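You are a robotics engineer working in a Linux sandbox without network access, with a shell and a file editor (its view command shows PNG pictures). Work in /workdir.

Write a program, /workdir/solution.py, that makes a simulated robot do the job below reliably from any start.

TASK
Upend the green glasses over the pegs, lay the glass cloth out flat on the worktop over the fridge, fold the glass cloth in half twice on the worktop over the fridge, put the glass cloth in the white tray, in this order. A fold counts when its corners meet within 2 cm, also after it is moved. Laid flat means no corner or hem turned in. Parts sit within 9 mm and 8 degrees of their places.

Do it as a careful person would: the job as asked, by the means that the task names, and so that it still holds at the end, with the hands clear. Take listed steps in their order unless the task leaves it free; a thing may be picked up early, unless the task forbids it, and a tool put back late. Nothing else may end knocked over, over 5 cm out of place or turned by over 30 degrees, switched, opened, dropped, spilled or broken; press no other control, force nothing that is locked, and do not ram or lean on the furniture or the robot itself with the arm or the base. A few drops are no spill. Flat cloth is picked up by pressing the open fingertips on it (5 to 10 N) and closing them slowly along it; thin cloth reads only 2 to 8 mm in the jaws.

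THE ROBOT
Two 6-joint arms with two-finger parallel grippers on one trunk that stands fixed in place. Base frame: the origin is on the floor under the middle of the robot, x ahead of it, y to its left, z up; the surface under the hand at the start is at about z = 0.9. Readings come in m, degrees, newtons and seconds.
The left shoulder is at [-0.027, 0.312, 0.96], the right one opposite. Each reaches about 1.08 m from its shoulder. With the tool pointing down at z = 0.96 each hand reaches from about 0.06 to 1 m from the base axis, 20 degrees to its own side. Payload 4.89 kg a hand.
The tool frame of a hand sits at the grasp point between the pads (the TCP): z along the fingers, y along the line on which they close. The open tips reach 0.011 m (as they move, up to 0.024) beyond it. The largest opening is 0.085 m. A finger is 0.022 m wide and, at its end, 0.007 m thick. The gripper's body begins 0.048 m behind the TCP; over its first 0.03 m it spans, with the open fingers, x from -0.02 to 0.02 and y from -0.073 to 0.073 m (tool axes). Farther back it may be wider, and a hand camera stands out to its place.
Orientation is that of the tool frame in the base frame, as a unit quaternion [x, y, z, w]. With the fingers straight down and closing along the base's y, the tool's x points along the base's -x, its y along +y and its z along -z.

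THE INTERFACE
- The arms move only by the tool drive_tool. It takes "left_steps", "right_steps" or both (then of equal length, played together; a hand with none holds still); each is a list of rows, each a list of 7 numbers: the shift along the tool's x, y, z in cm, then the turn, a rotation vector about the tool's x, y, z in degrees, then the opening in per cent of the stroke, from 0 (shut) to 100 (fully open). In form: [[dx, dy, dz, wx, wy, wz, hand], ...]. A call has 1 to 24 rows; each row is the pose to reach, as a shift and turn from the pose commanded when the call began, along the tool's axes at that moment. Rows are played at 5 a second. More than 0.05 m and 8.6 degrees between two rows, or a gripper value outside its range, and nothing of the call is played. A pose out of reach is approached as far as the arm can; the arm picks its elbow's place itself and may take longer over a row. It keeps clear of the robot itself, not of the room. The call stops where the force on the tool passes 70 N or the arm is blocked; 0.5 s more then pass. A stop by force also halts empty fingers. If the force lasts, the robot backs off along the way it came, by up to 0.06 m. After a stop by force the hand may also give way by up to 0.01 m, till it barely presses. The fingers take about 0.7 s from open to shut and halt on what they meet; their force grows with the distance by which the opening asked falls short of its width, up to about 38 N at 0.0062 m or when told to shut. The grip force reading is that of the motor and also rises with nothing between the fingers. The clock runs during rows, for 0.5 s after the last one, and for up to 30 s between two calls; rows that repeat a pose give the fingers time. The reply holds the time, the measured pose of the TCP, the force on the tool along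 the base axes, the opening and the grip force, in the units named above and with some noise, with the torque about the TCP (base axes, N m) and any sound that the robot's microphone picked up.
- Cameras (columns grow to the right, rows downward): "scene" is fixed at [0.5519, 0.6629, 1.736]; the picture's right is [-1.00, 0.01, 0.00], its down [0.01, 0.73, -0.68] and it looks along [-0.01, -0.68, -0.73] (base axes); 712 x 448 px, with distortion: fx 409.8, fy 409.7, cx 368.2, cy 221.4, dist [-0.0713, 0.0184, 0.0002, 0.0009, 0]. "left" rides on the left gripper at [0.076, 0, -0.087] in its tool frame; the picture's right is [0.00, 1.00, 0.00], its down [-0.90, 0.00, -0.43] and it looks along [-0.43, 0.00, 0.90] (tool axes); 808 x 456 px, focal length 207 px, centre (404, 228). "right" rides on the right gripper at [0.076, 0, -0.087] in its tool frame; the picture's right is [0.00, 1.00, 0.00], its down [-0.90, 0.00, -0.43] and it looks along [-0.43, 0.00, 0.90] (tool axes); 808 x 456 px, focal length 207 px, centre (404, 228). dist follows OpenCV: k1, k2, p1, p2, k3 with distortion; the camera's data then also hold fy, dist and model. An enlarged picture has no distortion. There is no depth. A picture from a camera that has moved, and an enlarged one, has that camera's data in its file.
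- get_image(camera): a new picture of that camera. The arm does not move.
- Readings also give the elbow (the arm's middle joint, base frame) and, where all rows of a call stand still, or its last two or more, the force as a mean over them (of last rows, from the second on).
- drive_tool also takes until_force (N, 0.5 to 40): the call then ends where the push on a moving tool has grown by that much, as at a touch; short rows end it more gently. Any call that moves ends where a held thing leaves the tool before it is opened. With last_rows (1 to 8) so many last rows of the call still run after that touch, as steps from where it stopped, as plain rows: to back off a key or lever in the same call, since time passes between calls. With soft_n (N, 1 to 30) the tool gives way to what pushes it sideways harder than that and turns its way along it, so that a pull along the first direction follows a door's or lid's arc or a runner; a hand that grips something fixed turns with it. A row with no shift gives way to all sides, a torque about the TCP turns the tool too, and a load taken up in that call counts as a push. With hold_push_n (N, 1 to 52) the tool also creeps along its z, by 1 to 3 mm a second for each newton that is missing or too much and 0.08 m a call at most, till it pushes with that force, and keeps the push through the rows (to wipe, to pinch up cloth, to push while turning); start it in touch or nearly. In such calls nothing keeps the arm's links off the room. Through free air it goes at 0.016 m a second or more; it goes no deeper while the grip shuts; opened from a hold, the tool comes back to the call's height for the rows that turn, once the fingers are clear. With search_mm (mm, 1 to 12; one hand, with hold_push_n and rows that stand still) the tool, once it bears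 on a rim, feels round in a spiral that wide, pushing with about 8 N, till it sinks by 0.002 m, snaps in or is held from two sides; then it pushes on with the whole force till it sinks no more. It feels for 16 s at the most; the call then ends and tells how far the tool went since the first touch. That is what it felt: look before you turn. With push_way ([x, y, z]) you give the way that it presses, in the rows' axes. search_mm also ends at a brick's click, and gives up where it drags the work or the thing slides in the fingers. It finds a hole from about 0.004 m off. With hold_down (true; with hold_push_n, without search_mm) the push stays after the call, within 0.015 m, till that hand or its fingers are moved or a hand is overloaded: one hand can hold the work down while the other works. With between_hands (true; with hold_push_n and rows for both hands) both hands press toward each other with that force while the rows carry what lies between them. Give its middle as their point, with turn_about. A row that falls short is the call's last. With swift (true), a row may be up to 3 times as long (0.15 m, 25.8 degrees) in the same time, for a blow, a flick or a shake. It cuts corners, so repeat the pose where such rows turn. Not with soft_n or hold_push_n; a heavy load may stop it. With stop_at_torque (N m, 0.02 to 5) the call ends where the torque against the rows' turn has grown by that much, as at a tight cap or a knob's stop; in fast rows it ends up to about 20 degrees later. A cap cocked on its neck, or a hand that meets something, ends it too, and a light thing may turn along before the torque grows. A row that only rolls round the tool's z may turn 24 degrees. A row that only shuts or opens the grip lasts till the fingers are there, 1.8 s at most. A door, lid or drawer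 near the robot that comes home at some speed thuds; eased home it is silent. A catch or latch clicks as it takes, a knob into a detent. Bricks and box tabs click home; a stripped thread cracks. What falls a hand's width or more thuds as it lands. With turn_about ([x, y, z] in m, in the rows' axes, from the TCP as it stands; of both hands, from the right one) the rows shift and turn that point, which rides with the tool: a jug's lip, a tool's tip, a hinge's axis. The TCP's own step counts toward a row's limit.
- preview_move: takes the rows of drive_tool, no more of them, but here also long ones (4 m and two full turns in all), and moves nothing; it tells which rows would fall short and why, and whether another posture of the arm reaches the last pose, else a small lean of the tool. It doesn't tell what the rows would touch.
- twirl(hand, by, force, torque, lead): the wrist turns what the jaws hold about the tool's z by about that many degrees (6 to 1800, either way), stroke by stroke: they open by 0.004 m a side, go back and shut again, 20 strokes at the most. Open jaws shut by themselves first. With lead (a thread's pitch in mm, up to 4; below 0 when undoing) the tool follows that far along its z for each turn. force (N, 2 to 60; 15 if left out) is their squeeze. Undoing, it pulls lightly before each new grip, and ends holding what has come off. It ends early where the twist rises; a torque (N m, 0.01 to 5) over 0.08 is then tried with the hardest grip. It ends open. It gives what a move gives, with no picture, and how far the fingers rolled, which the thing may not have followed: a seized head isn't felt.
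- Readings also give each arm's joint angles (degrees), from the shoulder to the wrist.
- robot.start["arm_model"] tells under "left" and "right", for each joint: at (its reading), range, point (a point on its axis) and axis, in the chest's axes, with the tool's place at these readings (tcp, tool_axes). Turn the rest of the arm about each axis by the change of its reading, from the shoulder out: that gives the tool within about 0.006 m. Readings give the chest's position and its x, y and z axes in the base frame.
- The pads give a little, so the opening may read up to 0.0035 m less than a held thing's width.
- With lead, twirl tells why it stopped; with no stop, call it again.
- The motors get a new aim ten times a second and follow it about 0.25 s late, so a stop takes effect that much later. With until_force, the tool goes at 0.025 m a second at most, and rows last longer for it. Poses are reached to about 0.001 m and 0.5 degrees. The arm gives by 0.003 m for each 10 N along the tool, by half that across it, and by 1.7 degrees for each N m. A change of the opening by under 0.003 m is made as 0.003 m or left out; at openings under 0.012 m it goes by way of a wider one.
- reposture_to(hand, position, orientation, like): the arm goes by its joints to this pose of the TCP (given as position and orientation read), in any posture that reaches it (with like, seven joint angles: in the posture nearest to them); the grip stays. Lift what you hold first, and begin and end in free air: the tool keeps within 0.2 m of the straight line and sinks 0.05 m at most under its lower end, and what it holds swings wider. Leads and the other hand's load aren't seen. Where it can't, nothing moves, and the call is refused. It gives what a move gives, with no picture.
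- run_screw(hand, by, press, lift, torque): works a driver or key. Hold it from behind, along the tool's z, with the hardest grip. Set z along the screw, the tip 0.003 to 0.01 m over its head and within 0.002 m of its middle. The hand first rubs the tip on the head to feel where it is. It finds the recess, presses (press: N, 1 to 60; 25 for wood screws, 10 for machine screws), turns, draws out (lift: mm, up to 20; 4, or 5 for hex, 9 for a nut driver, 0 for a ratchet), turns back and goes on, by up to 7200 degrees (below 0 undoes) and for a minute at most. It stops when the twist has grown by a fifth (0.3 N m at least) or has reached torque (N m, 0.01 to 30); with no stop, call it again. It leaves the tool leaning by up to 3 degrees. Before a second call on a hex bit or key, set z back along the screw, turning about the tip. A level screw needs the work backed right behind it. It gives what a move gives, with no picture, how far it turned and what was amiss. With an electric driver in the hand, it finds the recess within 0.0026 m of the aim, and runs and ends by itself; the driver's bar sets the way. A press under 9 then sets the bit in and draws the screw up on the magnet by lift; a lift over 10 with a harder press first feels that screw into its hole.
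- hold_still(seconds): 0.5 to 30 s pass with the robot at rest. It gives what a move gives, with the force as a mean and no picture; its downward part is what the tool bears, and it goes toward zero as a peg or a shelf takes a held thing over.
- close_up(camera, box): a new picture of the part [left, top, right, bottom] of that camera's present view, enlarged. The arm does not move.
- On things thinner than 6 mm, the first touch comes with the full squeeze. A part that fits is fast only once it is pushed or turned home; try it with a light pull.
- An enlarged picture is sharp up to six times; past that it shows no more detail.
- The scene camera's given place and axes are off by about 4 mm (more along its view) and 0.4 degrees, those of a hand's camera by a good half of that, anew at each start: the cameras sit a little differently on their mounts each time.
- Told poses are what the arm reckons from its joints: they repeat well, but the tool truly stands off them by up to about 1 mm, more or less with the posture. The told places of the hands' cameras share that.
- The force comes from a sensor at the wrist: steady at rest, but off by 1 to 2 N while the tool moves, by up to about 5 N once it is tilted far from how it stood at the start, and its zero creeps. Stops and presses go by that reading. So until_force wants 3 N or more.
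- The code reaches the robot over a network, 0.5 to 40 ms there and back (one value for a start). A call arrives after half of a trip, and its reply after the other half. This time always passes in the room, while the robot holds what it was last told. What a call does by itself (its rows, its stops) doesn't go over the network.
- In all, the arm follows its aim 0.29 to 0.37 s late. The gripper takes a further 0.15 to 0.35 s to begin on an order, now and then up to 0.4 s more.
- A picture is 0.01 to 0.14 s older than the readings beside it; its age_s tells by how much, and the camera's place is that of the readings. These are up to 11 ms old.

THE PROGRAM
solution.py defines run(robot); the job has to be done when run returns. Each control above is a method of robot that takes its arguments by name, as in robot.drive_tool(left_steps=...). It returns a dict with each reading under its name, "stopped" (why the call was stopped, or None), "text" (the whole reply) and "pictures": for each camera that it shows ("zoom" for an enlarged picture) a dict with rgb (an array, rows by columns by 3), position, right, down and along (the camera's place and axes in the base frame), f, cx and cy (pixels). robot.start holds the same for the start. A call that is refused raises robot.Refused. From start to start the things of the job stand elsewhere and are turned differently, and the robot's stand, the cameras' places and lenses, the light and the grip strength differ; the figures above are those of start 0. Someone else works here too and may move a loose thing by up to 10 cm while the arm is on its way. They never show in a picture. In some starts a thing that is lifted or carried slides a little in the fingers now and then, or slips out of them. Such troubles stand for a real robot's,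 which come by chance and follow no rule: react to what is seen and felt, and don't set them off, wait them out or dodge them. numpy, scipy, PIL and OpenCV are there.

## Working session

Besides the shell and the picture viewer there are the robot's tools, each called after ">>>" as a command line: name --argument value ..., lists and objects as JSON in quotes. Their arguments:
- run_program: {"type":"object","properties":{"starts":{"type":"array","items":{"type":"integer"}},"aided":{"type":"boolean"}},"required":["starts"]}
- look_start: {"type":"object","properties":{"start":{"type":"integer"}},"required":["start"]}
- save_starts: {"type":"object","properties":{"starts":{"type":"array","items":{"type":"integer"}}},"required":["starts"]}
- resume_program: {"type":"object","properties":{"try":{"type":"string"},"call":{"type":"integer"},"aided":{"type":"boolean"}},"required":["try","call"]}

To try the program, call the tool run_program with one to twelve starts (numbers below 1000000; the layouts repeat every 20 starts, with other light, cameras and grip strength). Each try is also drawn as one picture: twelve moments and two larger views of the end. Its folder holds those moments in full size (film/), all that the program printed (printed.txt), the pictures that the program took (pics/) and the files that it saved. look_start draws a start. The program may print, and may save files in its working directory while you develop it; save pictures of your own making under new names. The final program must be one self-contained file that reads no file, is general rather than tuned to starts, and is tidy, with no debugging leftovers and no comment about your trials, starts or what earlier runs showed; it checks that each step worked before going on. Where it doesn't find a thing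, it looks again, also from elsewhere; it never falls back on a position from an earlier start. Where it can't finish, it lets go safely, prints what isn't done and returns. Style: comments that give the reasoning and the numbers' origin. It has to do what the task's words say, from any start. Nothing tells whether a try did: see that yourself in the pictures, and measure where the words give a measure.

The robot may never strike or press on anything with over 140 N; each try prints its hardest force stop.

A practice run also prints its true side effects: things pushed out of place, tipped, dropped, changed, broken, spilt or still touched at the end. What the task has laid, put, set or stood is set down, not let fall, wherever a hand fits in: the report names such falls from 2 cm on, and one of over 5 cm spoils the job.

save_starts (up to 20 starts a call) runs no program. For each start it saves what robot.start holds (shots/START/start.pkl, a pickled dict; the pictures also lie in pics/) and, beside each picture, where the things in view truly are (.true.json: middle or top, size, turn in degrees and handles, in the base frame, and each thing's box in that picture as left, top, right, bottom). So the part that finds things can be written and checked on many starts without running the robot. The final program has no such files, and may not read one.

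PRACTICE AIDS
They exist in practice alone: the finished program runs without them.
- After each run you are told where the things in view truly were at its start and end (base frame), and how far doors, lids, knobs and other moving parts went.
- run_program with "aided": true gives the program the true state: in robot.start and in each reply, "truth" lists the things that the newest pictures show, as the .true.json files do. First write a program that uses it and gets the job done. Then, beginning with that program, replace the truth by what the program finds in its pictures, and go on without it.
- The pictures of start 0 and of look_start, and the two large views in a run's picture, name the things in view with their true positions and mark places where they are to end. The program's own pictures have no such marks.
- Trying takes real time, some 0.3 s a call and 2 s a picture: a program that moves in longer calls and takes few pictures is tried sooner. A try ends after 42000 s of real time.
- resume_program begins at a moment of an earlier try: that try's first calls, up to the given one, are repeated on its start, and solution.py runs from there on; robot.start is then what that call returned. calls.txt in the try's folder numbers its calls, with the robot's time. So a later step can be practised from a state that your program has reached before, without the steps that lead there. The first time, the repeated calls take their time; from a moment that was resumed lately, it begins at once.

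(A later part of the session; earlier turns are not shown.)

>>> run_program --starts '[112,113,114,115,116,117,118,119,120,121,122,123]' --aided true

```text
start 112: the program ran to its end; ended at 724 s after 418 calls; force stops 0; side effects: none; picture: runs/058_start112/film.png
truly, at the start (base frame, m): peg board middle [0.829, -0.344, 0.947], turned -73.0 degrees; green juice glass middle [0.687, -0.064, 0.97], turned -99.0 degrees; green juice glass middle [0.682, -0.258, 0.97], turned -96.0 degrees; green juice glass middle [0.675, -0.36, 0.97], turned -98.0 degrees; green juice glass middle [0.681, -0.441, 0.97], turned -104.0 degrees; green juice glass middle [0.697, -0.538, 0.97], turned -88.0 degrees; glass cloth middle [0.473, -0.271, 0.916], its own corners [[0.364, -0.347, 0.901], [0.594, -0.361, 0.903], [0.588, -0.199, 0.901], [0.357, -0.215, 0.901]], 28% lying open; worktop over the fridge top [0.57, 0.06, 0.9], turned -90.0 degrees; cloth tray top [0.49, -0.482, 0.904], turned -2.0 degrees; white tray middle [0.49, -0.482, 0.915], turned -2.0 degrees
truly, at the end (base frame, m): peg board middle [0.829, -0.344, 0.947], turned -73.0 degrees; green juice glass middle [0.786, -0.215, 0.986], turned -77.0 degrees; green juice glass middle [0.828, -0.349, 0.986], turned -54.0 degrees; green juice glass middle [0.847, -0.414, 0.986], turned -148.0 degrees; green juice glass middle [0.867, -0.482, 0.986], turned 173.0 degrees; green juice glass middle [0.804, -0.279, 0.986], turned 124.0 degrees; glass cloth middle [0.483, -0.492, 0.909], its own corners [[0.368, -0.546, 0.906], [0.373, -0.543, 0.909], [0.369, -0.545, 0.914], [0.372, -0.551, 0.905]], 25% lying open; worktop over the fridge top [0.57, 0.06, 0.9], turned -90.0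 degrees; cloth tray top [0.49, -0.482, 0.904], turned -2.0 degrees; white tray middle [0.49, -0.482, 0.915], turned -2.0 degrees
truly, parts that move: kitchen scale tare button slides from 0 (shut) to 2 (open) mm: -0 at the start, -0 to -0 on the way, -0 at the end; fridge wall switch turns from 0 (shut) to 14 (open) degrees: -0 at the start, -0 to -0 on the way, -0 at the end; kettle switch turns from 0 (shut) to 14 (open) degrees: 0 at the start, 0 to 0 on the way, 0 at the end

start 113: the program ran to its end; ended at 614 s after 356 calls; force stops 0; side effects: none; picture: runs/058_start113/film.png
truly, at the start (base frame, m): peg board middle [0.845, -0.29, 0.947], turned -100.0 degrees; green juice glass middle [0.584, -0.115, 0.97], turned -110.0 degrees; green juice glass middle [0.643, -0.275, 0.97], turned -62.0 degrees; green juice glass middle [0.675, -0.364, 0.97], turned -103.0 degrees; green juice glass middle [0.708, -0.436, 0.97], turned -80.0 degrees; green juice glass middle [0.69, -0.532, 0.97], turned -65.0 degrees; glass cloth middle [0.473, -0.271, 0.916], its own corners [[0.364, -0.347, 0.901], [0.594, -0.361, 0.903], [0.588, -0.199, 0.901], [0.357, -0.215, 0.901]], 28% lying open; worktop over the fridge top [0.57, 0.06, 0.9], turned -90.0 degrees; cloth tray top [0.484, -0.489, 0.904], turned 4.0 degrees; white tray middle [0.484, -0.489, 0.915], turned 4.0 degrees
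truly, at the end (base frame, m): peg board middle [0.845, -0.29, 0.947], turned -100.0 degrees; green juice glass middle [0.872, -0.153, 0.986], turned -71.0 degrees; green juice glass middle [0.862, -0.22, 0.986], turned -76.0 degrees; green juice glass middle [0.846, -0.293, 0.986], turned 5.0 degrees; green juice glass middle [0.836, -0.36, 0.986], turned -164.0 degrees; green juice glass middle [0.822, -0.432, 0.986], turned 77.0 degrees; glass cloth middle [0.481, -0.49, 0.909], its own corners [[0.372, -0.556, 0.908], [0.375, -0.547, 0.909], [0.372, -0.552, 0.91], [0.374, -0.558, 0.905]], 27% lying open; worktop over the fridge top [0.57, 0.06, 0.9], turned -90.0 degrees; cloth tray top [0.484, -0.489, 0.904], turned 4.0 degrees; white tray middle [0.484, -0.489, 0.915], turned 4.0 degrees; small wine glass middle [0.62, 0.495, 0.976], turned -90.0 degrees
truly, parts that move: kitchen scale tare button slides from 0 (shut) to 2 (open) mm: -0 at the start, -0 to -0 on the way, -0 at the end; fridge wall switch turns from 0 (shut) to 14 (open) degrees: -0 at the start, -0 to -0 on the way, -0 at the end; kettle switch turns from 0 (shut) to 14 (open) degrees: 0 at the start, 0 to 0 on the way, 0 at the end

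start 114: the program ran to its end; ended at 618 s after 357 calls; force stops 0; side effects: none; picture: runs/058_start114/film.png
truly, at the start (base frame, m): peg board middle [0.769, -0.394, 0.947], turned -92.0 degrees; green juice glass middle [0.618, -0.175, 0.97], turned -90.0 degrees; green juice glass middle [0.683, -0.269, 0.97], turned -84.0 degrees; green juice glass middle [0.673, -0.343, 0.97], turned -80.0 degrees; green juice glass middle [0.681, -0.437, 0.97], turned -91.0 degrees; green juice glass middle [0.675, -0.551, 0.97], turned -102.0 degrees; glass cloth middle [0.473, -0.271, 0.916], its own corners [[0.364, -0.347, 0.901], [0.594, -0.36, 0.903], [0.588, -0.198, 0.901], [0.357, -0.215, 0.901]], 28% lying open; worktop over the fridge top [0.57, 0.06, 0.9], turned -90.0 degrees; cloth tray top [0.491, -0.488, 0.904], turned 3.0 degrees; white tray middle [0.491, -0.488, 0.915], turned 3.0 degrees
truly, at the end (base frame, m): peg board middle [0.769, -0.394, 0.947], turned -92.0 degrees; green juice glass middle [0.771, -0.327, 0.986], turned -9.0 degrees; green juice glass middle [0.766, -0.462, 0.986], turned 173.0 degrees; green juice glass middle [0.768, -0.395, 0.986], turned -30.0 degrees; green juice glass middle [0.772, -0.253, 0.986], turned -149.0 degrees; green juice glass middle [0.762, -0.533, 0.986], turned 124.0 degrees; glass cloth middle [0.484, -0.496, 0.909], its own corners [[0.374, -0.558, 0.906], [0.379, -0.555, 0.908], [0.374, -0.558, 0.91], [0.377, -0.56, 0.905]], 25% lying open; worktop over the fridge top [0.57, 0.06, 0.9], turned -90.0 degrees; cloth tray top [0.491, -0.488, 0.904], turned 3.0 degrees; white tray middle [0.491, -0.488, 0.915], turned 3.0 degrees; small wine glass middle [0.62, 0.495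, 0.976], turned -90.0 degrees
truly, parts that move: kitchen scale tare button slides from 0 (shut) to 2 (open) mm: -0 at the start, -0 to -0 on the way, -0 at the end; fridge wall switch turns from 0 (shut) to 14 (open) degrees: -0 at the start, -0 to -0 on the way, -0 at the end; kettle switch turns from 0 (shut) to 14 (open) degrees: 0 at the start, 0 to 0 on the way, 0 at the end

start 115: the program ran to its end; ended at 583 s after 356 calls; force stops 0; side effects: none; picture: runs/058_start115/film.png
truly, at the start (base frame, m): peg board middle [0.806, -0.375, 0.947], turned -89.0 degrees; green juice glass middle [0.624, -0.169, 0.97], turned -69.0 degrees; green juice glass middle [0.69, -0.277, 0.97], turned -84.0 degrees; green juice glass middle [0.68, -0.365, 0.97], turned -95.0 degrees; green juice glass middle [0.674, -0.445, 0.97], turned -90.0 degrees; green juice glass middle [0.71, -0.516, 0.97], turned -118.0 degrees; glass cloth middle [0.473, -0.271, 0.916], its own corners [[0.364, -0.347, 0.901], [0.594, -0.361, 0.903], [0.588, -0.199, 0.901], [0.357, -0.215, 0.901]], 28% lying open; worktop over the fridge top [0.57, 0.06, 0.9], turned -90.0 degrees; cloth tray top [0.464, -0.485, 0.904], turned 5.0 degrees; white tray middle [0.464, -0.485, 0.915], turned 5.0 degrees
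truly, at the end (base frame, m): peg board middle [0.806, -0.375, 0.947], turned -89.0 degrees; green juice glass middle [0.803, -0.236, 0.986], turned -108.0 degrees; green juice glass middle [0.804, -0.445, 0.986], turned 173.0 degrees; green juice glass middle [0.806, -0.376, 0.986], turned -25.0 degrees; green juice glass middle [0.804, -0.306, 0.986], turned 140.0 degrees; green juice glass middle [0.803, -0.515, 0.986], turned -170.0 degrees; glass cloth middle [0.46, -0.486, 0.909], its own corners [[0.354, -0.556, 0.907], [0.356, -0.548, 0.908], [0.355, -0.555, 0.91], [0.359, -0.56, 0.905]], 27% lying open; worktop over the fridge top [0.57, 0.06, 0.9], turned -90.0 degrees; cloth tray top [0.461, -0.484, 0.904], turned 6.0 degrees; white tray middle [0.461, -0.484, 0.915], turned 6.0 degrees
truly, parts that move: kitchen scale tare button slides from 0 (shut) to 2 (open) mm: -0 at the start, -0 to -0 on the way, -0 at the end; fridge wall switch turns from 0 (shut) to 14 (open) degrees: -0 at the start, -0 to -0 on the way, -0 at the end; kettle switch turns from 0 (shut) to 14 (open) degrees: 0 at the start, 0 to 0 on the way, 0 at the end

start 116: the program ran to its end; ended at 609 s after 358 calls; force stops 0; side effects: none; picture: runs/058_start116/film.png
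truly, at the start (base frame, m): peg board middle [0.807, -0.374, 0.947], turned -86.0 degrees; green juice glass middle [0.65, -0.182, 0.97], turned -96.0 degrees; green juice glass middle [0.665, -0.255, 0.97], turned -93.0 degrees; green juice glass middle [0.69, -0.347, 0.97], turned -69.0 degrees; green juice glass middle [0.679, -0.446, 0.97], turned -98.0 degrees; green juice glass middle [0.675, -0.534, 0.97], turned -64.0 degrees; glass cloth middle [0.473, -0.271, 0.916], its own corners [[0.364, -0.347, 0.901], [0.594, -0.36, 0.903], [0.588, -0.198, 0.901], [0.357, -0.215, 0.901]], 28% lying open; worktop over the fridge top [0.57, 0.06, 0.9], turned -90.0 degrees; cloth tray top [0.448, -0.495, 0.904], turned 0.0 degrees; white tray middle [0.448, -0.495, 0.915], turned 0.0 degrees
truly, at the end (base frame, m): peg board middle [0.807, -0.374, 0.947], turned -86.0 degrees; green juice glass middle [0.805, -0.373, 0.986], turned -155.0 degrees; green juice glass middle [0.812, -0.514, 0.986], turned 159.0 degrees; green juice glass middle [0.801, -0.302, 0.986], turned 174.0 degrees; green juice glass middle [0.809, -0.444, 0.986], turned 142.0 degrees; green juice glass middle [0.798, -0.234, 0.986], turned 167.0 degrees; glass cloth middle [0.45, -0.502, 0.909], its own corners [[0.336, -0.558, 0.907], [0.339, -0.555, 0.909], [0.336, -0.558, 0.91], [0.338, -0.564, 0.905]], 27% lying open; worktop over the fridge top [0.57, 0.06, 0.9], turned -90.0 degrees; cloth tray top [0.448, -0.495, 0.904], turned 0.0 degrees; white tray middle [0.448, -0.495, 0.915], turned 0.0 degrees
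truly, parts that move: kitchen scale tare button slides from 0 (shut) to 2 (open) mm: -0 at the start, -0 to -0 on the way, -0 at the end; fridge wall switch turns from 0 (shut) to 14 (open) degrees: -0 at the start, -0 to -0 on the way, -0 at the end; kettle switch turns from 0 (shut) to 14 (open) degrees: 0 at the start, 0 to 0 on the way, 0 at the end

start 117: the program ran to its end; ended at 753 s after 425 calls; force stops 0; side effects: none; picture: runs/058_start117/film.png
truly, at the start (base frame, m): peg board middle [0.845, -0.304, 0.947], turned -81.0 degrees; green juice glass middle [0.649, -0.127, 0.97], turned -116.0 degrees; green juice glass middle [0.636, -0.262, 0.97], turned -78.0 degrees; green juice glass middle [0.729, -0.312, 0.97], turned -82.0 degrees; green juice glass middle [0.661, -0.444, 0.97], turned -97.0 degrees; green juice glass middle [0.716, -0.528, 0.97], turned -78.0 degrees; glass cloth middle [0.473, -0.271, 0.916], its own corners [[0.364, -0.347, 0.901], [0.594, -0.361, 0.903], [0.588, -0.199, 0.901], [0.357, -0.215, 0.901]], 28% lying open; worktop over the fridge top [0.57, 0.06, 0.9], turned -90.0 degrees; cloth tray top [0.464, -0.495, 0.904], turned -1.0 degrees; white tray middle [0.464, -0.495, 0.915], turned -1.0 degrees
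truly, at the end (base frame, m): peg board middle [0.845, -0.304, 0.947], turned -81.0 degrees; green juice glass middle [0.834, -0.235, 0.986], turned -135.0 degrees; green juice glass middle [0.865, -0.443, 0.986], turned -153.0 degrees; green juice glass middle [0.855, -0.372, 0.986], turned -168.0 degrees; green juice glass middle [0.844, -0.304, 0.986], turned 167.0 degrees; green juice glass middle [0.825, -0.165, 0.986], turned 129.0 degrees; glass cloth middle [0.462, -0.501, 0.909], its own corners [[0.347, -0.556, 0.908], [0.354, -0.555, 0.91], [0.349, -0.556, 0.914], [0.351, -0.559, 0.905]], 26% lying open; worktop over the fridge top [0.57, 0.06, 0.9], turned -90.0 degrees; cloth tray top [0.464, -0.495, 0.904], turned -1.0 degrees; white tray middle [0.464, -0.495, 0.915], turned -1.0 degrees
truly, parts that move: kitchen scale tare button slides from 0 (shut) to 2 (open) mm: -0 at the start, -0 to -0 on the way, -0 at the end; fridge wall switch turns from 0 (shut) to 14 (open) degrees: -0 at the start, -0 to -0 on the way, -0 at the end; kettle switch turns from 0 (shut) to 14 (open) degrees: 0 at the start, 0 to 0 on the way, 0 at the end

start 118: the program ran to its end; ended at 965 s after 575 calls; force stops 1, the hardest at 76 N; side effects: none; picture: runs/058_start118/film.png
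truly, at the start (base frame, m): peg board middle [0.769, -0.329, 0.947], turned -91.0 degrees; green juice glass middle [0.58, -0.124, 0.97], turned -59.0 degrees; green juice glass middle [0.683, -0.271, 0.97], turned -103.0 degrees; green juice glass middle [0.687, -0.349, 0.97], turned -93.0 degrees; green juice glass middle [0.677, -0.435, 0.97], turned -100.0 degrees; green juice glass middle [0.681, -0.549, 0.97], turned -73.0 degrees; glass cloth middle [0.473, -0.271, 0.916], its own corners [[0.364, -0.347, 0.901], [0.594, -0.361, 0.903], [0.588, -0.199, 0.901], [0.357, -0.215, 0.901]], 28% lying open; worktop over the fridge top [0.57, 0.06, 0.9], turned -90.0 degrees; cloth tray top [0.482, -0.49, 0.904], turned 2.0 degrees; white tray middle [0.482, -0.49, 0.915], turned 2.0 degrees
truly, at the end (base frame, m): peg board middle [0.769, -0.329, 0.947], turned -91.0 degrees; green juice glass middle [0.766, -0.4, 0.986], turned -41.0 degrees; green juice glass middle [0.769, -0.257, 0.986], turned -167.0 degrees; green juice glass middle [0.767, -0.329, 0.986], turned -157.0 degrees; green juice glass middle [0.771, -0.191, 0.986], turned -111.0 degrees; green juice glass middle [0.763, -0.468, 0.986], turned 124.0 degrees; glass cloth middle [0.479, -0.493, 0.909], its own corners [[0.361, -0.435, 0.905], [0.383, -0.421, 0.909], [0.377, -0.418, 0.911], [0.364, -0.436, 0.905]], 26% lying open; worktop over the fridge top [0.57, 0.06, 0.9], turned -90.0 degrees; cloth tray top [0.481, -0.489, 0.904], turned 2.0 degrees; white tray middle [0.481, -0.489, 0.915], turned 2.0 degrees; small wine glass middle [0.62, 0.495, 0.976], turned -90.0 degrees
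truly, parts that move: kitchen scale tare button slides from 0 (shut) to 2 (open) mm: -0 at the start, -0 to -0 on the way, -0 at the end; fridge wall switch turns from 0 (shut) to 14 (open) degrees: -0 at the start, -0 to -0 on the way, -0 at the end; kettle switch turns from 0 (shut) to 14 (open) degrees: 0 at the start, 0 to 0 on the way, 0 at the end
   mishap stopped in row 10 (left hand): the force on the to 478

start 119: the program ran to its end; ended at 606 s after 357 calls; force stops 0; side effects: none; picture: runs/058_start119/film.png
truly, at the start (base frame, m): peg board middle [0.812, -0.369, 0.947], turned -81.0 degrees; green juice glass middle [0.631, -0.154, 0.97], turned -68.0 degrees; green juice glass middle [0.691, -0.261, 0.97], turned -73.0 degrees; green juice glass middle [0.653, -0.35, 0.97], turned -76.0 degrees; green juice glass middle [0.646, -0.445, 0.97], turned -86.0 degrees; green juice glass middle [0.664, -0.527, 0.97], turned -93.0 degrees; glass cloth middle [0.473, -0.271, 0.916], its own corners [[0.364, -0.347, 0.901], [0.594, -0.361, 0.903], [0.588, -0.199, 0.901], [0.357, -0.215, 0.901]], 28% lying open; worktop over the fridge top [0.57, 0.06, 0.9], turned -90.0 degrees; cloth tray top [0.461, -0.49, 0.904], turned -3.0 degrees; white tray middle [0.461, -0.49, 0.915], turned -3.0 degrees
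truly, at the end (base frame, m): peg board middle [0.812, -0.369, 0.947], turned -81.0 degrees; green juice glass middle [0.793, -0.236, 0.986], turned -112.0 degrees; green juice glass middle [0.822, -0.443, 0.986], turned 173.0 degrees; green juice glass middle [0.813, -0.375, 0.986], turned -75.0 degrees; green juice glass middle [0.833, -0.513, 0.986], turned 146.0 degrees; green juice glass middle [0.803, -0.305, 0.986], turned 122.0 degrees; glass cloth middle [0.468, -0.494, 0.909], its own corners [[0.352, -0.551, 0.907], [0.36, -0.54, 0.908], [0.357, -0.547, 0.91], [0.353, -0.554, 0.905]], 26% lying open; worktop over the fridge top [0.57, 0.06, 0.9], turned -90.0 degrees; cloth tray top [0.461, -0.49, 0.904], turned -3.0 degrees; white tray middle [0.461, -0.49, 0.915], turned -3.0 degrees
truly, parts that move: kitchen scale tare button slides from 0 (shut) to 2 (open) mm: -0 at the start, -0 to -0 on the way, -0 at the end; fridge wall switch turns from 0 (shut) to 14 (open) degrees: -0 at the start, -0 to -0 on the way, -0 at the end; kettle switch turns from 0 (shut) to 14 (open) degrees: 0 at the start, 0 to 0 on the way, 0 at the end

start 120: the program ran to its end; ended at 609 s after 358 calls; force stops 0; side effects: none; picture: runs/058_start120/film.png
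truly, at the start (base frame, m): peg board middle [0.861, -0.253, 0.947], turned -72.0 degrees; green juice glass middle [0.638, -0.128, 0.97], turned -93.0 degrees; green juice glass middle [0.672, -0.285, 0.97], turned -112.0 degrees; green juice glass middle [0.689, -0.369, 0.97], turned -83.0 degrees; green juice glass middle [0.68, -0.441, 0.97], turned -90.0 degrees; green juice glass middle [0.675, -0.522, 0.97], turned -99.0 degrees; glass cloth middle [0.473, -0.271, 0.916], its own corners [[0.364, -0.347, 0.901], [0.594, -0.36, 0.903], [0.588, -0.198, 0.901], [0.357, -0.215, 0.901]], 28% lying open; worktop over the fridge top [0.57, 0.06, 0.9], turned -90.0 degrees; cloth tray top [0.455, -0.482, 0.904], turned -1.0 degrees; white tray middle [0.455, -0.482, 0.915], turned -1.0 degrees
truly, at the end (base frame, m): peg board middle [0.861, -0.253, 0.947], turned -72.0 degrees; green juice glass middle [0.902, -0.392, 0.986], turned -87.0 degrees; green juice glass middle [0.861, -0.259, 0.986], turned -129.0 degrees; green juice glass middle [0.881, -0.325, 0.986], turned -86.0 degrees; green juice glass middle [0.84, -0.191, 0.986], turned 135.0 degrees; green juice glass middle [0.821, -0.124, 0.986], turned 164.0 degrees; glass cloth middle [0.454, -0.492, 0.91], its own corners [[0.342, -0.548, 0.907], [0.343, -0.545, 0.908], [0.338, -0.548, 0.91], [0.349, -0.55, 0.905]], 25% lying open; worktop over the fridge top [0.57, 0.06, 0.9], turned -90.0 degrees; cloth tray top [0.455, -0.483, 0.904], turned -1.0 degrees; white tray middle [0.455, -0.483, 0.915], turned -1.0 degrees; small wine glass middle [0.62, 0.495, 0.976], turned -90.0 degrees
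truly, parts that move: kitchen scale tare button slides from 0 (shut) to 2 (open) mm: -0 at the start, -0 to -0 on the way, -0 at the end; fridge wall switch turns from 0 (shut) to 14 (open) degrees: -0 at the start, -0 to -0 on the way, -0 at the end; kettle switch turns from 0 (shut) to 14 (open) degrees: 0 at the start, 0 to 0 on the way, 0 at the end

start 121: the program ran to its end; ended at 959 s after 538 calls; force stops 0; side effects: none; picture: runs/058_start121/film.png
truly, at the start (base frame, m): peg board middle [0.844, -0.355, 0.947], turned -86.0 degrees; green juice glass middle [0.727, -0.176, 0.97], turned -108.0 degrees; green juice glass middle [0.656, -0.282, 0.97], turned -66.0 degrees; green juice glass middle [0.716, -0.363, 0.97], turned -56.0 degrees; green juice glass middle [0.658, -0.448, 0.97], turned -85.0 degrees; green juice glass middle [0.699, -0.54, 0.97], turned -74.0 degrees; glass cloth middle [0.473, -0.271, 0.916], its own corners [[0.364, -0.347, 0.901], [0.594, -0.361, 0.903], [0.588, -0.199, 0.901], [0.357, -0.215, 0.901]], 28% lying open; worktop over the fridge top [0.57, 0.06, 0.9], turned -90.0 degrees; cloth tray top [0.477, -0.482, 0.904], turned 2.0 degrees; white tray middle [0.477, -0.482, 0.915], turned 2.0 degrees
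truly, at the end (base frame, m): peg board middle [0.844, -0.355, 0.947], turned -86.0 degrees; green juice glass middle [0.839, -0.285, 0.986], turned -142.0 degrees; green juice glass middle [0.835, -0.216, 0.986], turned 176.0 degrees; green juice glass middle [0.856, -0.494, 0.986], turned -174.0 degrees; green juice glass middle [0.85, -0.425, 0.986], turned 156.0 degrees; green juice glass middle [0.846, -0.356, 0.986], turned 103.0 degrees; glass cloth middle [0.544, 0.075, 0.903], its own corners [[0.323, 0.154, 0.901], [0.752, 0.135, 0.907], [0.76, 0.143, 0.914], [0.328, 0.151, 0.913]], 51% lying open; worktop over the fridge top [0.57, 0.06, 0.9], turned -90.0 degrees; cloth tray top [0.477, -0.482, 0.904], turned 2.0 degrees; small wine glass middle [0.62, 0.495, 0.976], turned -90.0 degrees; teaspoon middle [0.65, 0.415, 0.907], turned -4.0 degrees; white tray middle [0.477, -0.482, 0.915], turned 2.0 degrees
truly, parts that move: kitchen scale tare button slides from 0 (shut) to 2 (open) mm: -0 at the start, -0 to -0 on the way, -0 at the end; fridge wall switch turns from 0 (shut) to 14 (open) degrees: -0 at the start, -0 to -0 on the way, -0 at the end; kettle switch turns from 0 (shut) to 14 (open) degrees: 0 at the start, 0 to 0 on the way, 0 at the end
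   reversed
   reversed
TROUBLE Trouble('the cloth does not come right') 953

start 122: the program ran to its end; ended at 764 s after 431 calls; force stops 0; side effects: none; picture: runs/058_start122/film.png
truly, at the start (base frame, m): peg board middle [0.879, -0.278, 0.947], turned -88.0 degrees; green juice glass middle [0.625, -0.199, 0.97], turned -111.0 degrees; green juice glass middle [0.644, -0.282, 0.97], turned -70.0 degrees; green juice glass middle [0.738, -0.367, 0.97], turned -104.0 degrees; green juice glass middle [0.681, -0.446, 0.97], turned -92.0 degrees; green juice glass middle [0.687, -0.52, 0.97], turned -72.0 degrees; glass cloth middle [0.473, -0.271, 0.916], its own corners [[0.364, -0.347, 0.901], [0.594, -0.361, 0.903], [0.588, -0.199, 0.901], [0.357, -0.215, 0.901]], 28% lying open; worktop over the fridge top [0.57, 0.06, 0.9], turned -90.0 degrees; cloth tray top [0.485, -0.486, 0.904], turned 4.0 degrees; white tray middle [0.485, -0.486, 0.915], turned 4.0 degrees
truly, at the end (base frame, m): peg board middle [0.879, -0.278, 0.947], turned -88.0 degrees; green juice glass middle [0.884, -0.351, 0.986], turned -139.0 degrees; green juice glass middle [0.889, -0.418, 0.986], turned -169.0 degrees; green juice glass middle [0.883, -0.281, 0.986], turned -136.0 degrees; green juice glass middle [0.88, -0.139, 0.986], turned -158.0 degrees; green juice glass middle [0.881, -0.205, 0.986], turned -97.0 degrees; glass cloth middle [0.493, -0.482, 0.909], its own corners [[0.379, -0.422, 0.906], [0.379, -0.42, 0.909], [0.377, -0.423, 0.911], [0.408, -0.428, 0.905]], 27% lying open; worktop over the fridge top [0.57, 0.06, 0.9], turned -90.0 degrees; cloth tray top [0.485, -0.486, 0.904], turned 4.0 degrees; white tray middle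 [0.485, -0.486, 0.915], turned 4.0 degrees; small wine glass middle [0.62, 0.495, 0.976], turned -90.0 degrees
truly, parts that move: kitchen scale tare button slides from 0 (shut) to 2 (open) mm: -0 at the start, -0 to -0 on the way, -0 at the end; fridge wall switch turns from 0 (shut) to 14 (open) degrees: -0 at the start, -0 to -0 on the way, -0 at the end; kettle switch turns from 0 (shut) to 14 (open) degrees: 0 at the start, 0 to 0 on the way, 0 at the end

start 123: the program ran to its end; ended at 591 s after 354 calls; force stops 0; side effects: none; picture: runs/058_start123/film.png
truly, at the start (base frame, m): peg board middle [0.872, -0.247, 0.947], turned -78.0 degrees; green juice glass middle [0.712, -0.091, 0.97], turned -89.0 degrees; green juice glass middle [0.641, -0.271, 0.97], turned -94.0 degrees; green juice glass middle [0.694, -0.336, 0.97], turned -87.0 degrees; green juice glass middle [0.719, -0.447, 0.97], turned -81.0 degrees; green juice glass middle [0.706, -0.533, 0.97], turned -79.0 degrees; glass cloth middle [0.473, -0.271, 0.916], its own corners [[0.364, -0.347, 0.901], [0.594, -0.361, 0.903], [0.588, -0.199, 0.901], [0.357, -0.215, 0.901]], 28% lying open; worktop over the fridge top [0.57, 0.06, 0.9], turned -90.0 degrees; cloth tray top [0.494, -0.49, 0.904], turned -1.0 degrees; white tray middle [0.494, -0.49, 0.915], turned -1.0 degrees
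truly, at the end (base frame, m): peg board middle [0.872, -0.247, 0.947], turned -78.0 degrees; green juice glass middle [0.845, -0.11, 0.986], turned -142.0 degrees; green juice glass middle [0.868, -0.247, 0.986], turned 174.0 degrees; green juice glass middle [0.855, -0.179, 0.986], turned -153.0 degrees; green juice glass middle [0.894, -0.386, 0.986], turned -159.0 degrees; green juice glass middle [0.882, -0.315, 0.986], turned 121.0 degrees; glass cloth middle [0.493, -0.496, 0.909], its own corners [[0.38, -0.553, 0.906], [0.383, -0.547, 0.908], [0.379, -0.552, 0.91], [0.384, -0.556, 0.905]], 26% lying open; worktop over the fridge top [0.57, 0.06, 0.9], turned -90.0 degrees; cloth tray top [0.494, -0.49, 0.904], turned -1.0 degrees; white tray middle [0.494, -0.49, 0.915], turned -1.0 degrees; small wine glass middle [0.62, 0.495, 0.976], turned -90.0 degrees
truly, parts that move: kitchen scale tare button slides from 0 (shut) to 2 (open) mm: -0 at the start, -0 to -0 on the way, -0 at the end; fridge wall switch turns from 0 (shut) to 14 (open) degrees: -0 at the start, -0 to -0 on the way, -0 at the end; kettle switch turns from 0 (shut) to 14 (open) degrees: 0 at the start, 0 to 0 on the way, 0 at the end
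```

```bash
cd /workdir
python t_w3.py 58 f1,f2,end; for s in 118; do echo "#### $s"; sed -n '/== flat/,$p' runs/058_start$s/log.txt | cut -c1-190; done
```

```text
112 1 c 3 f1 S -3,  6 M -4,-10 | f2 S -2,  5 M -4, -4 U -2,  2 max 11 | end S -5,  4 M -2, -4 U -4, -1 max 11
113 1 c 3 f1 S -1,  3 M -9, -4 | f2 S  0,  3 M -7, -2 U -4, -0 max 8 | end S -2,  2 M -5, -3 U -8, -0 max 12
114 1 c 3 f1 S -2,  5 M -5, -6 | f2 S -1,  3 M -5, -3 U  0,  0 max 6 | end S -2,  3 M -3, -5 U -2, -1 max 6
115 1 c 3 f1 S -2,  5 M -8, -7 | f2 S -1,  4 M -9, -2 U -2,  3 max 9 | end S -4,  5 M -7, -1 U -6,  1 max 13
116 1 c 3 f1 S -3,  7 M -7, -4 | f2 S  0,  3 M -6, -1 U -1,  1 max 7 | end S -6,  2 M -3, -3 U -4, -0 max 10
117 1 c 3 f1 S -2,  6 M -3, -7 | f2 S -2,  4 M -2, -3 U -2,  0 max 9 | end S -3,  4 M -1, -5 U -2, -2 max 10
118 -1 c 1 f1 S  4, 10 M -2, -2 | f2 S  5,  7 M  2, -1 U-12, 14 max 21 | end S  3,  6 M -1, -3 U-16, 18 max 26
119 1 c 3 f1 S -4,  6 M-11, -6 | f2 S -2,  3 M-10, -2 U -5, -2 max 12 | end S -3,  1 M -7, -3 U -9, -6 max 16
120 1 c 3 f1 S  2,  8 M -4, -6 | f2 S  3,  5 M -5, -3 U  3,  7 max 14 | end S -2,  7 M -3, -5 U -2,  5 max 12
121 1 c 1 f1 S  8,  8 M -2, -5
122 -1 c 3 f1 S  4, 30 M  3, -7 | f2 S  7, 27 M  2, -2 U  4, 14 max 30 | end S  6, 29 M  3, -2 U  4, 16 max 32
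123 1 c 3 f1 S  1,  6 M-12, -6 | f2 S  1,  5 M -8, -5 U -2,  2 max 9 | end S -3,  4 M -5, -4 U -5,  1 max 10
#### 118
== flat
   S 0.255 (136,224,156,227) (369,-348)38L34 (593,-350)135S89 (364,-212)-35S55
322 survey L(569,210,334)w0.0 R(559,-231,326)w0.0 T 0.28 (364,-347,1) (594,-361,3) (588,-199,1) (357,-215,1) D 268 278
   S 0.404 (171,301,122,267) (419,-288)84L96 (589,-198)123S84 (331,-141)-11S58
335 survey L(569,210,335)w0.0 R(560,-230,326)w0.0 T 0.43 (418,-295,1) (588,-201,3) (633,-80,1) (356,-154,1) D 304 237
   option False (0, 180) -4 0.024
   tip (589,-198) (588,-200)
   tip (331,-141) (327,-141)
354 pinched L(566,-167,2)w2.6 R(369,-149,2)w6.4 T 0.43 (406,-300,1) (574,-180,1) (639,-74,1) (361,-150,1) D 325 215
   span 0.345 [ 0.  -2.8 -0.3] [-0.5  2.4  0.2]
370 hang L(500,236,360)w2.6 R(500,-115,360)w3.5 T 0.21 (546,-116,236) (511,247,349) (458,140,148) (514,-117,304) D 285 367
376 laid L(351,233,8)w2.6 R(350,-113,8)w3.5 T 0.45 (487,-134,1) (363,246,1) (518,147,1) (343,-135,23) D 283 382
   S 0.427 (387,179,282,224) (308,-139)32S34 (489,-137)136L78 (515,145)-159S98
384 survey L(570,211,337)w0.0 R(560,-231,325)w0.0 T 0.49 (488,-139,1) (352,256,1) (517,147,1) (344,-145,31) D 287 402
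   dent 50 -25
392 shoved L(495,115,2)w85.8 R(559,-231,325)w0.0 T 0.49 (506,-148,1) (410,257,2) (576,144,1) (350,-139,33) D 300 402
   S 0.467 (400,170,292,234) (507,-145)129L75 (573,140)-162S98
397 survey L(568,210,333)w0.0 R(560,-231,325)w0.0 T 0.49 (506,-148,1) (410,257,1) (575,143,1) (350,-139,33) D 299 402
   dent 51 -34
405 shoved L(552,114,2)w85.8 R(559,-231,325)w0.0 T 0.49 (539,-145,1) (470,257,2) (634,141,1) (375,-121,33) D 301 391
   S 0.457 (390,177,294,229) (367,-145)62L48 (540,-142)127L85 (630,137)-165S100
410 survey L(569,211,333)w0.0 R(560,-231,325)w0.0 T 0.49 (539,-145,1) (470,257,1) (633,140,1) (375,-121,33) D 300 391
   dent 51 -33
   option False (0, 180) 72 0.096
   tip (630,137) (632,138)
   tip (540,-142) (538,-145)
422 pinched L(593,128,1)w1.6 R(513,-111,-0)w1.9 T 0.47 (525,-119,1) (499,262,2) (604,133,0) (381,-126,32) D 264 407
   span 0.474 [ 0.2 -3.4 -0.3] [-0.7  3.1  0.2]
439 hang L(500,300,360)w1.6 R(501,-180,360)w1.9 T 0.16 (506,-177,349) (466,123,181) (495,306,346) (487,-27,155) D 483 154
446 laid L(348,298,8)w1.6 R(348,-179,8)w1.9 T 0.47 (361,-184,4) (480,120,1) (347,302,1) (537,-30,8) D 486 161
   S 0.487 (501,258,401,30) (329,-201)83S60 (537,-36)168L107
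453 survey L(570,210,335)w0.0 R(560,-232,325)w0.0 T 0.52 (357,-179,38) (478,116,1) (327,312,1) (535,-35,7) D 493 162
   dent 10 -50
463 shoved L(569,211,335)w0.0 R(513,-15,-0)w86.1 T 0.6 (344,-215,1) (479,115,1) (334,314,1) (593,-32,6) D 529 186
   S 0.561 (515,305,429,25) (345,-211)73S51 (594,-32)167L105 (318,303)-34L31
468 survey L(569,211,335)w0.0 R(560,-230,323)w0.0 T 0.6 (344,-215,1) (478,115,1) (334,314,1) (591,-31,6) D 529 185
   dent 4 -32
   mishap stopped in row 10 (left hand): the force on the to 478
   S 0.388 (444,138,425,29) (448,-150)139L56 (411,270)-136S32 (382,277)-66L33
484 survey L(578,212,330)w0.0 R(560,-230,324)w0.0 T 0.47 (286,-148,-154) (460,54,1) (405,279,1) (446,-150,5) D 470 205
   dent 8 -51
492 shoved L(471,79,1)w86.4 R(559,-230,324)w0.0 T 0.48 (288,-102,-147) (508,54,1) (457,279,1) (449,-150,6) D 442 212
   S 0.415 (434,142,421,36) (308,-137)45S84 (451,-151)128L54 (468,270)-136S41
498 survey L(570,210,336)w0.0 R(560,-230,324)w0.0 T 0.49 (291,-102,-148) (507,53,1) (459,279,1) (449,-150,6) D 442 211
   dent 10 -65
506 shoved L(521,78,1)w86.4 R(559,-230,324)w0.0 T 0.51 (277,-64,-113) (560,53,0) (518,277,1) (466,-143,5) D 433 217
   S 0.438 (425,165,409,38) (469,-144)118L89 (525,268)-138S41
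513 survey L(570,211,336)w0.0 R(560,-230,324)w0.0 T 0.5 (281,-65,-114) (558,53,1) (518,277,1) (467,-143,5) D 432 216
   dent 14 -76
521 shoved L(575,80,2)w86.4 R(559,-230,324)w0.0 T 0.53 (273,-44,-64) (613,53,0) (577,277,1) (507,-138,5) D 447 218
   S 0.467 (427,210,255,209) (308,-75)36S82 (509,-137)115L56 (585,268)-137S41
526 survey L(570,210,336)w0.0 R(560,-230,324)w0.0 T 0.53 (274,-44,-64) (612,53,1) (577,277,1) (507,-138,5) D 446 218
   dent 49 -50
535 shoved L(629,81,2)w86.4 R(559,-230,324)w0.0 T 0.53 (273,-23,-4) (667,53,0) (634,276,1) (554,-136,6) D 469 220
   S 0.481 (279,256,205,421) (308,-43)35S39 (558,-137)111L60 (643,268)-137S42
540 survey L(569,211,332)w0.0 R(560,-230,324)w0.0 T 0.53 (273,-23,-4) (667,53,1) (634,276,1) (555,-136,6) D 469 220
   option False (0, 180) 78 0.096
   tip (643,268) (639,271)
   tip (558,-137) (556,-136)
554 pinched L(609,242,2)w4.8 R(542,-97,0)w2.6 T 0.53 (277,-46,2) (663,56,1) (613,263,1) (547,-113,2) D 456 205
   span 0.343 [-0.2 -2.3  0.2] [-0.5  1.9  0. ]
560 hang L(502,234,357)w2.6 R(501,-115,356)w2.6 T 0.2 (428,-167,120) (476,243,121) (499,254,339) (508,-123,341) D 480 428
566 laid L(351,233,9)w2.6 R(350,-113,8)w2.6 T 0.69 (523,-177,1) (565,246,10) (354,255,4) (364,-125,12) D 464 422
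   S 0.671 (404,201,419,243) (524,-173)115L41
573 survey L(570,211,336)w0.0 R(559,-231,326)w0.0 T 0.7 (523,-177,1) (565,246,10) (357,263,3) (374,-126,11) D 470 418
   dent 20 -23
588 shoved L(590,210,1)w85.8 R(590,-89,-0)w85.8 T 0.93 (668,-152,1) (664,269,10) (370,266,5) (412,-156,1) D 513 494
   S 0.89 (421,255,416,295) (415,-154)56S91 (669,-147)121L43 (667,270)-123S37 (372,269)-52L52
595 survey L(569,210,336)w0.0 R(560,-230,326)w0.0 T 0.93 (669,-152,1) (665,269,10) (369,266,5) (412,-156,1) D 515 495
   dent 9 -23
607 shoved L(680,102,1)w86.1 R(388,99,-0)w85.8 T 0.97 (339,-91,1) (754,-23,11) (734,263,5) (315,213,1) D 530 499
   S 0.922 (300,418,290,414) (342,-89)47L73 (759,-27)151S35 (733,260)-132L85 (317,209)-32S73
612 survey L(570,212,330)w0.0 R(560,-231,319)w0.0 T 0.97 (339,-92,1) (754,-26,11) (735,262,5) (315,214,1) D 531 500
623 shoved L(532,244,1)w86.1 R(534,-44,-0)w86.1 T 0.97 (371,318,1) (395,-104,11) (679,-110,6) (671,313,1) D 527 500
   S 0.927 (424,288,418,299) (679,-116)128L54 (673,305)-131S90 (373,319)-46L65
629 survey L(569,210,336)w0.0 R(561,-230,325)w0.0 T 0.97 (370,319,1) (392,-103,11) (680,-112,6) (672,312,1) D 531 501
   dent 7 -23
645 shoved L(587,209,1)w86.7 R(587,-90,-1)w86.4 T 0.99 (361,292,3) (367,-132,11) (665,-148,6) (665,276,1) D 535 505
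   S 0.937 (429,299,417,304) (366,-137)49S89 (666,-150)131L88 (667,269)-132S89 (363,294)-49L53
651 survey L(570,210,336)w0.0 R(560,-230,326)w0.0 T 0.99 (361,292,3) (367,-132,11) (666,-148,5) (667,276,1) D 535 507
   dent 8 -17
   curl (-9,2,-2,-10)
662 shoved L(618,221,1)w85.8 R(415,-89,-0)w86.1 T 1.0 (361,290,3) (367,-138,11) (666,-148,6) (669,281,1) D 534 517
   S 0.946 (434,302,419,306) (365,-143)50S88 (667,-149)131L63 (668,275)-132S90 (363,293)-48L56
667 survey L(570,210,332)w0.0 R(559,-230,322)w0.0 T 1.0 (361,290,3) (366,-138,11) (666,-148,6) (669,281,1) D 534 517
   dent 9 -14
676 shoved L(619,224,1)w85.8 R(415,-95,-0)w86.1 T 1.0 (362,285,3) (366,-141,11) (665,-147,5) (670,284,1) D 528 523
   S 0.894 (431,301,423,258) (368,-129)51S71 (669,-138)131L67 (638,288)-114S63 (383,305)-50L51
682 survey L(570,211,332)w0.0 R(561,-230,322)w0.0 T 0.95 (381,303,2) (370,-124,12) (669,-137,5) (640,294,1) D 526 498
   dent 14 -27
692 shoved L(690,101,1)w86.1 R(387,98,-1)w86.1 T 0.94 (751,258,3) (324,237,11) (336,-61,4) (763,-7,1) D 523 502
   S 0.894 (300,426,256,426) (335,-59)45L87 (761,-7)151S70 (324,245)-40S87
698 survey L(570,210,336)w0.0 R(559,-230,326)w0.0 T 0.95 (751,258,2) (324,238,11) (335,-61,5) (763,-9,1) D 524 504
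710 shoved L(536,248,1)w86.1 R(538,-48,-1)w86.4 T 0.93 (697,-112,3) (672,314,11) (375,299,5) (441,-123,1) D 522 494
   S 0.884 (426,254,427,297) (441,-121)61S75 (695,-112)134L57 (675,317)-125S81 (378,302)-42L88
716 survey L(570,211,336)w0.0 R(560,-230,326)w0.0 T 0.93 (696,-113,2) (674,314,11) (375,300,5) (439,-123,1) D 523 496
   dent 15 -26
733 shoved L(587,214,1)w86.4 R(587,-95,-1)w86.4 T 0.99 (665,-157,2) (660,269,11) (367,284,4) (358,-143,1) D 532 511
   S 0.938 (425,301,427,297) (361,-140)47S90 (664,-154)136L48 (664,275)-126S67 (369,287)-48L87
738 survey L(570,210,336)w0.0 R(559,-230,326)w0.0 T 0.99 (665,-157,2) (661,269,11) (367,284,5) (358,-143,1) D 532 512
   dent 5 -17
   curl (-7,-8,-6,2)
747 shoved L(615,224,1)w85.8 R(413,-91,-0)w86.1 T 1.0 (666,-156,3) (664,271,11) (366,284,5) (357,-146,1) D 533 518
   S 0.943 (428,305,426,299) (361,-143)48S89 (666,-152)136L49 (666,275)-129S65 (368,287)-48L85
753 survey L(570,209,332)w0.0 R(560,-230,323)w0.0 T 1.0 (667,-155,3) (664,271,12) (366,284,5) (358,-145,1) D 532 517
   dent 5 -16
761 shoved L(614,226,1)w85.8 R(413,-94,0)w86.1 T 1.0 (668,-155,3) (664,272,11) (366,284,6) (357,-149,1) D 533 521
   S 0.942 (430,304,426,300) (362,-144)49S89 (667,-152)136L56 (666,277)-127S65 (368,288)-48L88
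767 survey L(570,210,332)w0.0 R(560,-231,322)w0.0 T 0.99 (668,-154,3) (664,271,12) (366,284,6) (359,-148,1) D 532 518
   dent 7 -15
== fold1
   line 0.038500000000000006
776 shoved L(373,171,1)w86.1 R(373,-137,-0)w86.1 T 0.98 (593,-202,3) (581,222,12) (289,228,-11) (285,-199,-7) D 527 515
   over 0.25 0.27 -1
   over 0.19 0.19 0
778 edge (1,-1) (278,231) (278,-198) L(302,210,76)w84.8 R(302,-177,77)w84.8 T 0.98 (592,-203,3) (580,221,12) (287,228,-11) (284,-200,-8) D 528 515
790 scooped L(292,209,1)w1.9 R(294,-177,5)w1.9 T 0.96 (581,-203,1) (563,223,11) (294,230,-3) (282,-194,23) D 519 503
   span 0.396 [ 2.2 -4.8  0.1] [-1.3  3.3  1.1]
795 drawn L(261,214,68)w1.9 R(260,-182,69)w1.9 T 0.9 (525,-203,1) (515,219,12) (260,234,65) (258,-200,91) D 515 498
   tip (510,230) (522,216)
   tip (510,-198) (521,-202)
   aside 7 -1
797 apex L(376,214,139)w1.9 R(376,-182,139)w1.9 T 0.54 (525,-203,1) (515,219,12) (375,234,135) (376,-199,161) D 481 465
802 down L(499,213,10)w1.9 R(500,-186,11)w1.6 T 0.49 (526,-203,1) (516,220,11) (498,233,10) (515,-203,27) G 28 22 all 437
807 released L(503,250,107)w24.0 R(503,-223,107)w23.7 T 0.51 (526,-203,1) (516,221,11) (520,231,19) (524,-201,8) G 8 13 all 434
   S 0.485 (438,151,437,148) (376,-208)52S58 (526,-203)132L89 (518,235)-127S73 (371,239)-53L69
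811 survey L(572,209,334)w0.0 R(561,-231,324)w0.0 T 0.51 (526,-203,1) (516,221,11) (520,231,19) (524,-201,8) G 8 13 all 434
823 shoved L(696,61,2)w86.1 R(388,59,0)w85.8 T 0.51 (324,-16,1) (750,-3,11) (756,-4,21) (327,-14,8) G 8 12 all 433
   S 0.478 (153,436,147,435) (327,-15)44L88 (765,-5)141S80 (765,144)-135L67 (326,141)-44S90
828 survey L(570,210,335)w0.0 R(560,-230,325)w0.0 T 0.51 (324,-16,1) (749,-4,11) (757,-6,19) (327,-13,7) G 7 11 all 433
== fold2
   line 0.06300000000000001
838 shoved L(367,61,2)w85.8 R(450,-300,288)w85.1 T 0.51 (276,-17,-7) (702,-5,11) (709,-8,18) (277,-15,1) G 8 10 all 434
   over 0.22 0.27 -3
   over 0.26 0.19 0
843 edge (1,0) (275,134) (270,-16) L(302,117,77)w85.1 R(303,7,80)w85.1 T 0.51 (275,-17,-8) (701,-5,11) (708,-8,18) (276,-15,0) G 8 10 all 434
852 shoved L(371,62,2)w85.8 R(450,-299,289)w85.1 T 0.5 (285,-16,1) (701,-6,11) (708,-8,19) (288,-13,8) G 8 11 all 423
   over 0.22 0.26 1
   over 0.26 0.13 -4
857 edge (1,0) (282,138) (278,-12) L(304,116,76)w85.1 R(303,7,80)w85.1 T 0.5 (281,-14,-1) (701,-6,11) (708,-8,19) (284,-12,7) G 9 11 all 428
867 scooped L(295,117,3)w4.8 R(295,11,7)w2.9 T 0.51 (284,-11,23) (700,-6,11) (707,-10,18) (284,-10,24) G 1 11 all 423
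   span 0.105 [ 1.1 -2.9  2.4] [-1.3  1.4  0.5]
872 drawn L(197,116,110)w3.2 R(199,11,107)w2.6 T 0.44 (197,-11,127) (562,-5,11) (570,-9,18) (198,-10,126) G 2 11 all 389
   tip (573,138) (583,137)
   tip (573,-12) (576,0)
   aside 4 -1
875 apex L(379,116,222)w3.2 R(380,11,219)w2.6 T 0.25 (379,-10,239) (562,-5,11) (570,-9,18) (380,-9,239) G 1 11 all 292
881 down L(562,125,27)w3.2 R(554,22,15)w2.6 T 0.25 (567,1,32) (563,-7,11) (570,-10,16) (566,2,29) G 3 9 all 23
885 released L(566,164,123)w24.0 R(558,-16,111)w23.7 T 0.26 (584,1,7) (566,-10,7) (573,-15,12) (583,-1,5) G 3 10 all 21
   S 0.249 (162,206,168,211) (369,-26)59S65 (580,149)-135L89 (367,140)-43L69
889 survey L(571,210,335)w0.0 R(561,-229,327)w0.0 T 0.26 (584,1,7) (566,-10,7) (573,-15,12) (583,-1,5) G 3 10 all 21
== tray
904 shoved L(450,-31,2)w86.4 R(451,-298,277)w0.0 T 0.26 (344,36,6) (365,46,9) (357,50,13) (346,37,6) G 2 10 all 23
   S 0.255 (168,209,161,206) (338,-117)41L87 (549,-120)133L89 (560,42)-135S90
910 survey L(569,210,335)w0.0 R(561,-229,327)w0.0 T 0.26 (342,36,6) (362,46,8) (355,51,12) (343,38,5) G 2 9 all 22
   line None
920 shoved L(363,-60,3)w85.8 R(451,-298,290)w85.1 T 0.26 (265,11,-8) (282,21,-1) (274,28,1) (267,13,-8) G 3 11 all 21
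   over 0.16 0.26 4
   over 0.2 0.37 -12
924 edge (1,-1) (275,28) (275,-131) L(302,2,76)w85.1 R(305,-121,80)w85.1 T 0.26 (265,11,-9) (281,21,-2) (274,28,0) (266,12,-9) G 1 10 all 21
934 scooped L(294,6,6)w8.0 R(297,-108,6)w3.8 T 0.24 (267,9,43) (282,24,16) (278,27,28) (270,9,38) G 6 13 all 34
   span 0.111 [ 0.9 -2.6  3. ] [-1.3  2.2  1.2]
939 hanging L(446,-26,249)w4.8 R(445,-137,250)w3.5 T 0.07 (435,-23,292) (440,-7,263) (438,-5,275) (435,-23,287) G 5 12 all 33
   tray (481,-490)
944 over L(606,-426,242)w4.8 R(609,-537,245)w3.8 T 0.07 (582,-414,277) (598,-404,248) (591,-399,259) (583,-417,272) G 6 14 all 35
948 sinking L(464,-431,58)w4.8 R(467,-543,60)w3.8 T 0.19 (446,-420,96) (456,-410,66) (452,-405,77) (446,-422,92) G 4 13 all 33
951 laid L(404,-434,20)w4.5 R(408,-545,17)w3.8 T 0.22 (390,-423,59) (397,-413,28) (394,-408,39) (390,-426,55) G 5 12 all 33
962 end L(452,150,274)w30.4 R(500,-400,226)w30.1 T 0.26 (361,-435,5) (383,-421,9) (377,-418,11) (364,-436,5) G 3 7 all 26
   in tray 0.96 0.0
Done: the glasses are on the pegs and the folded cloth is in the tray.
```

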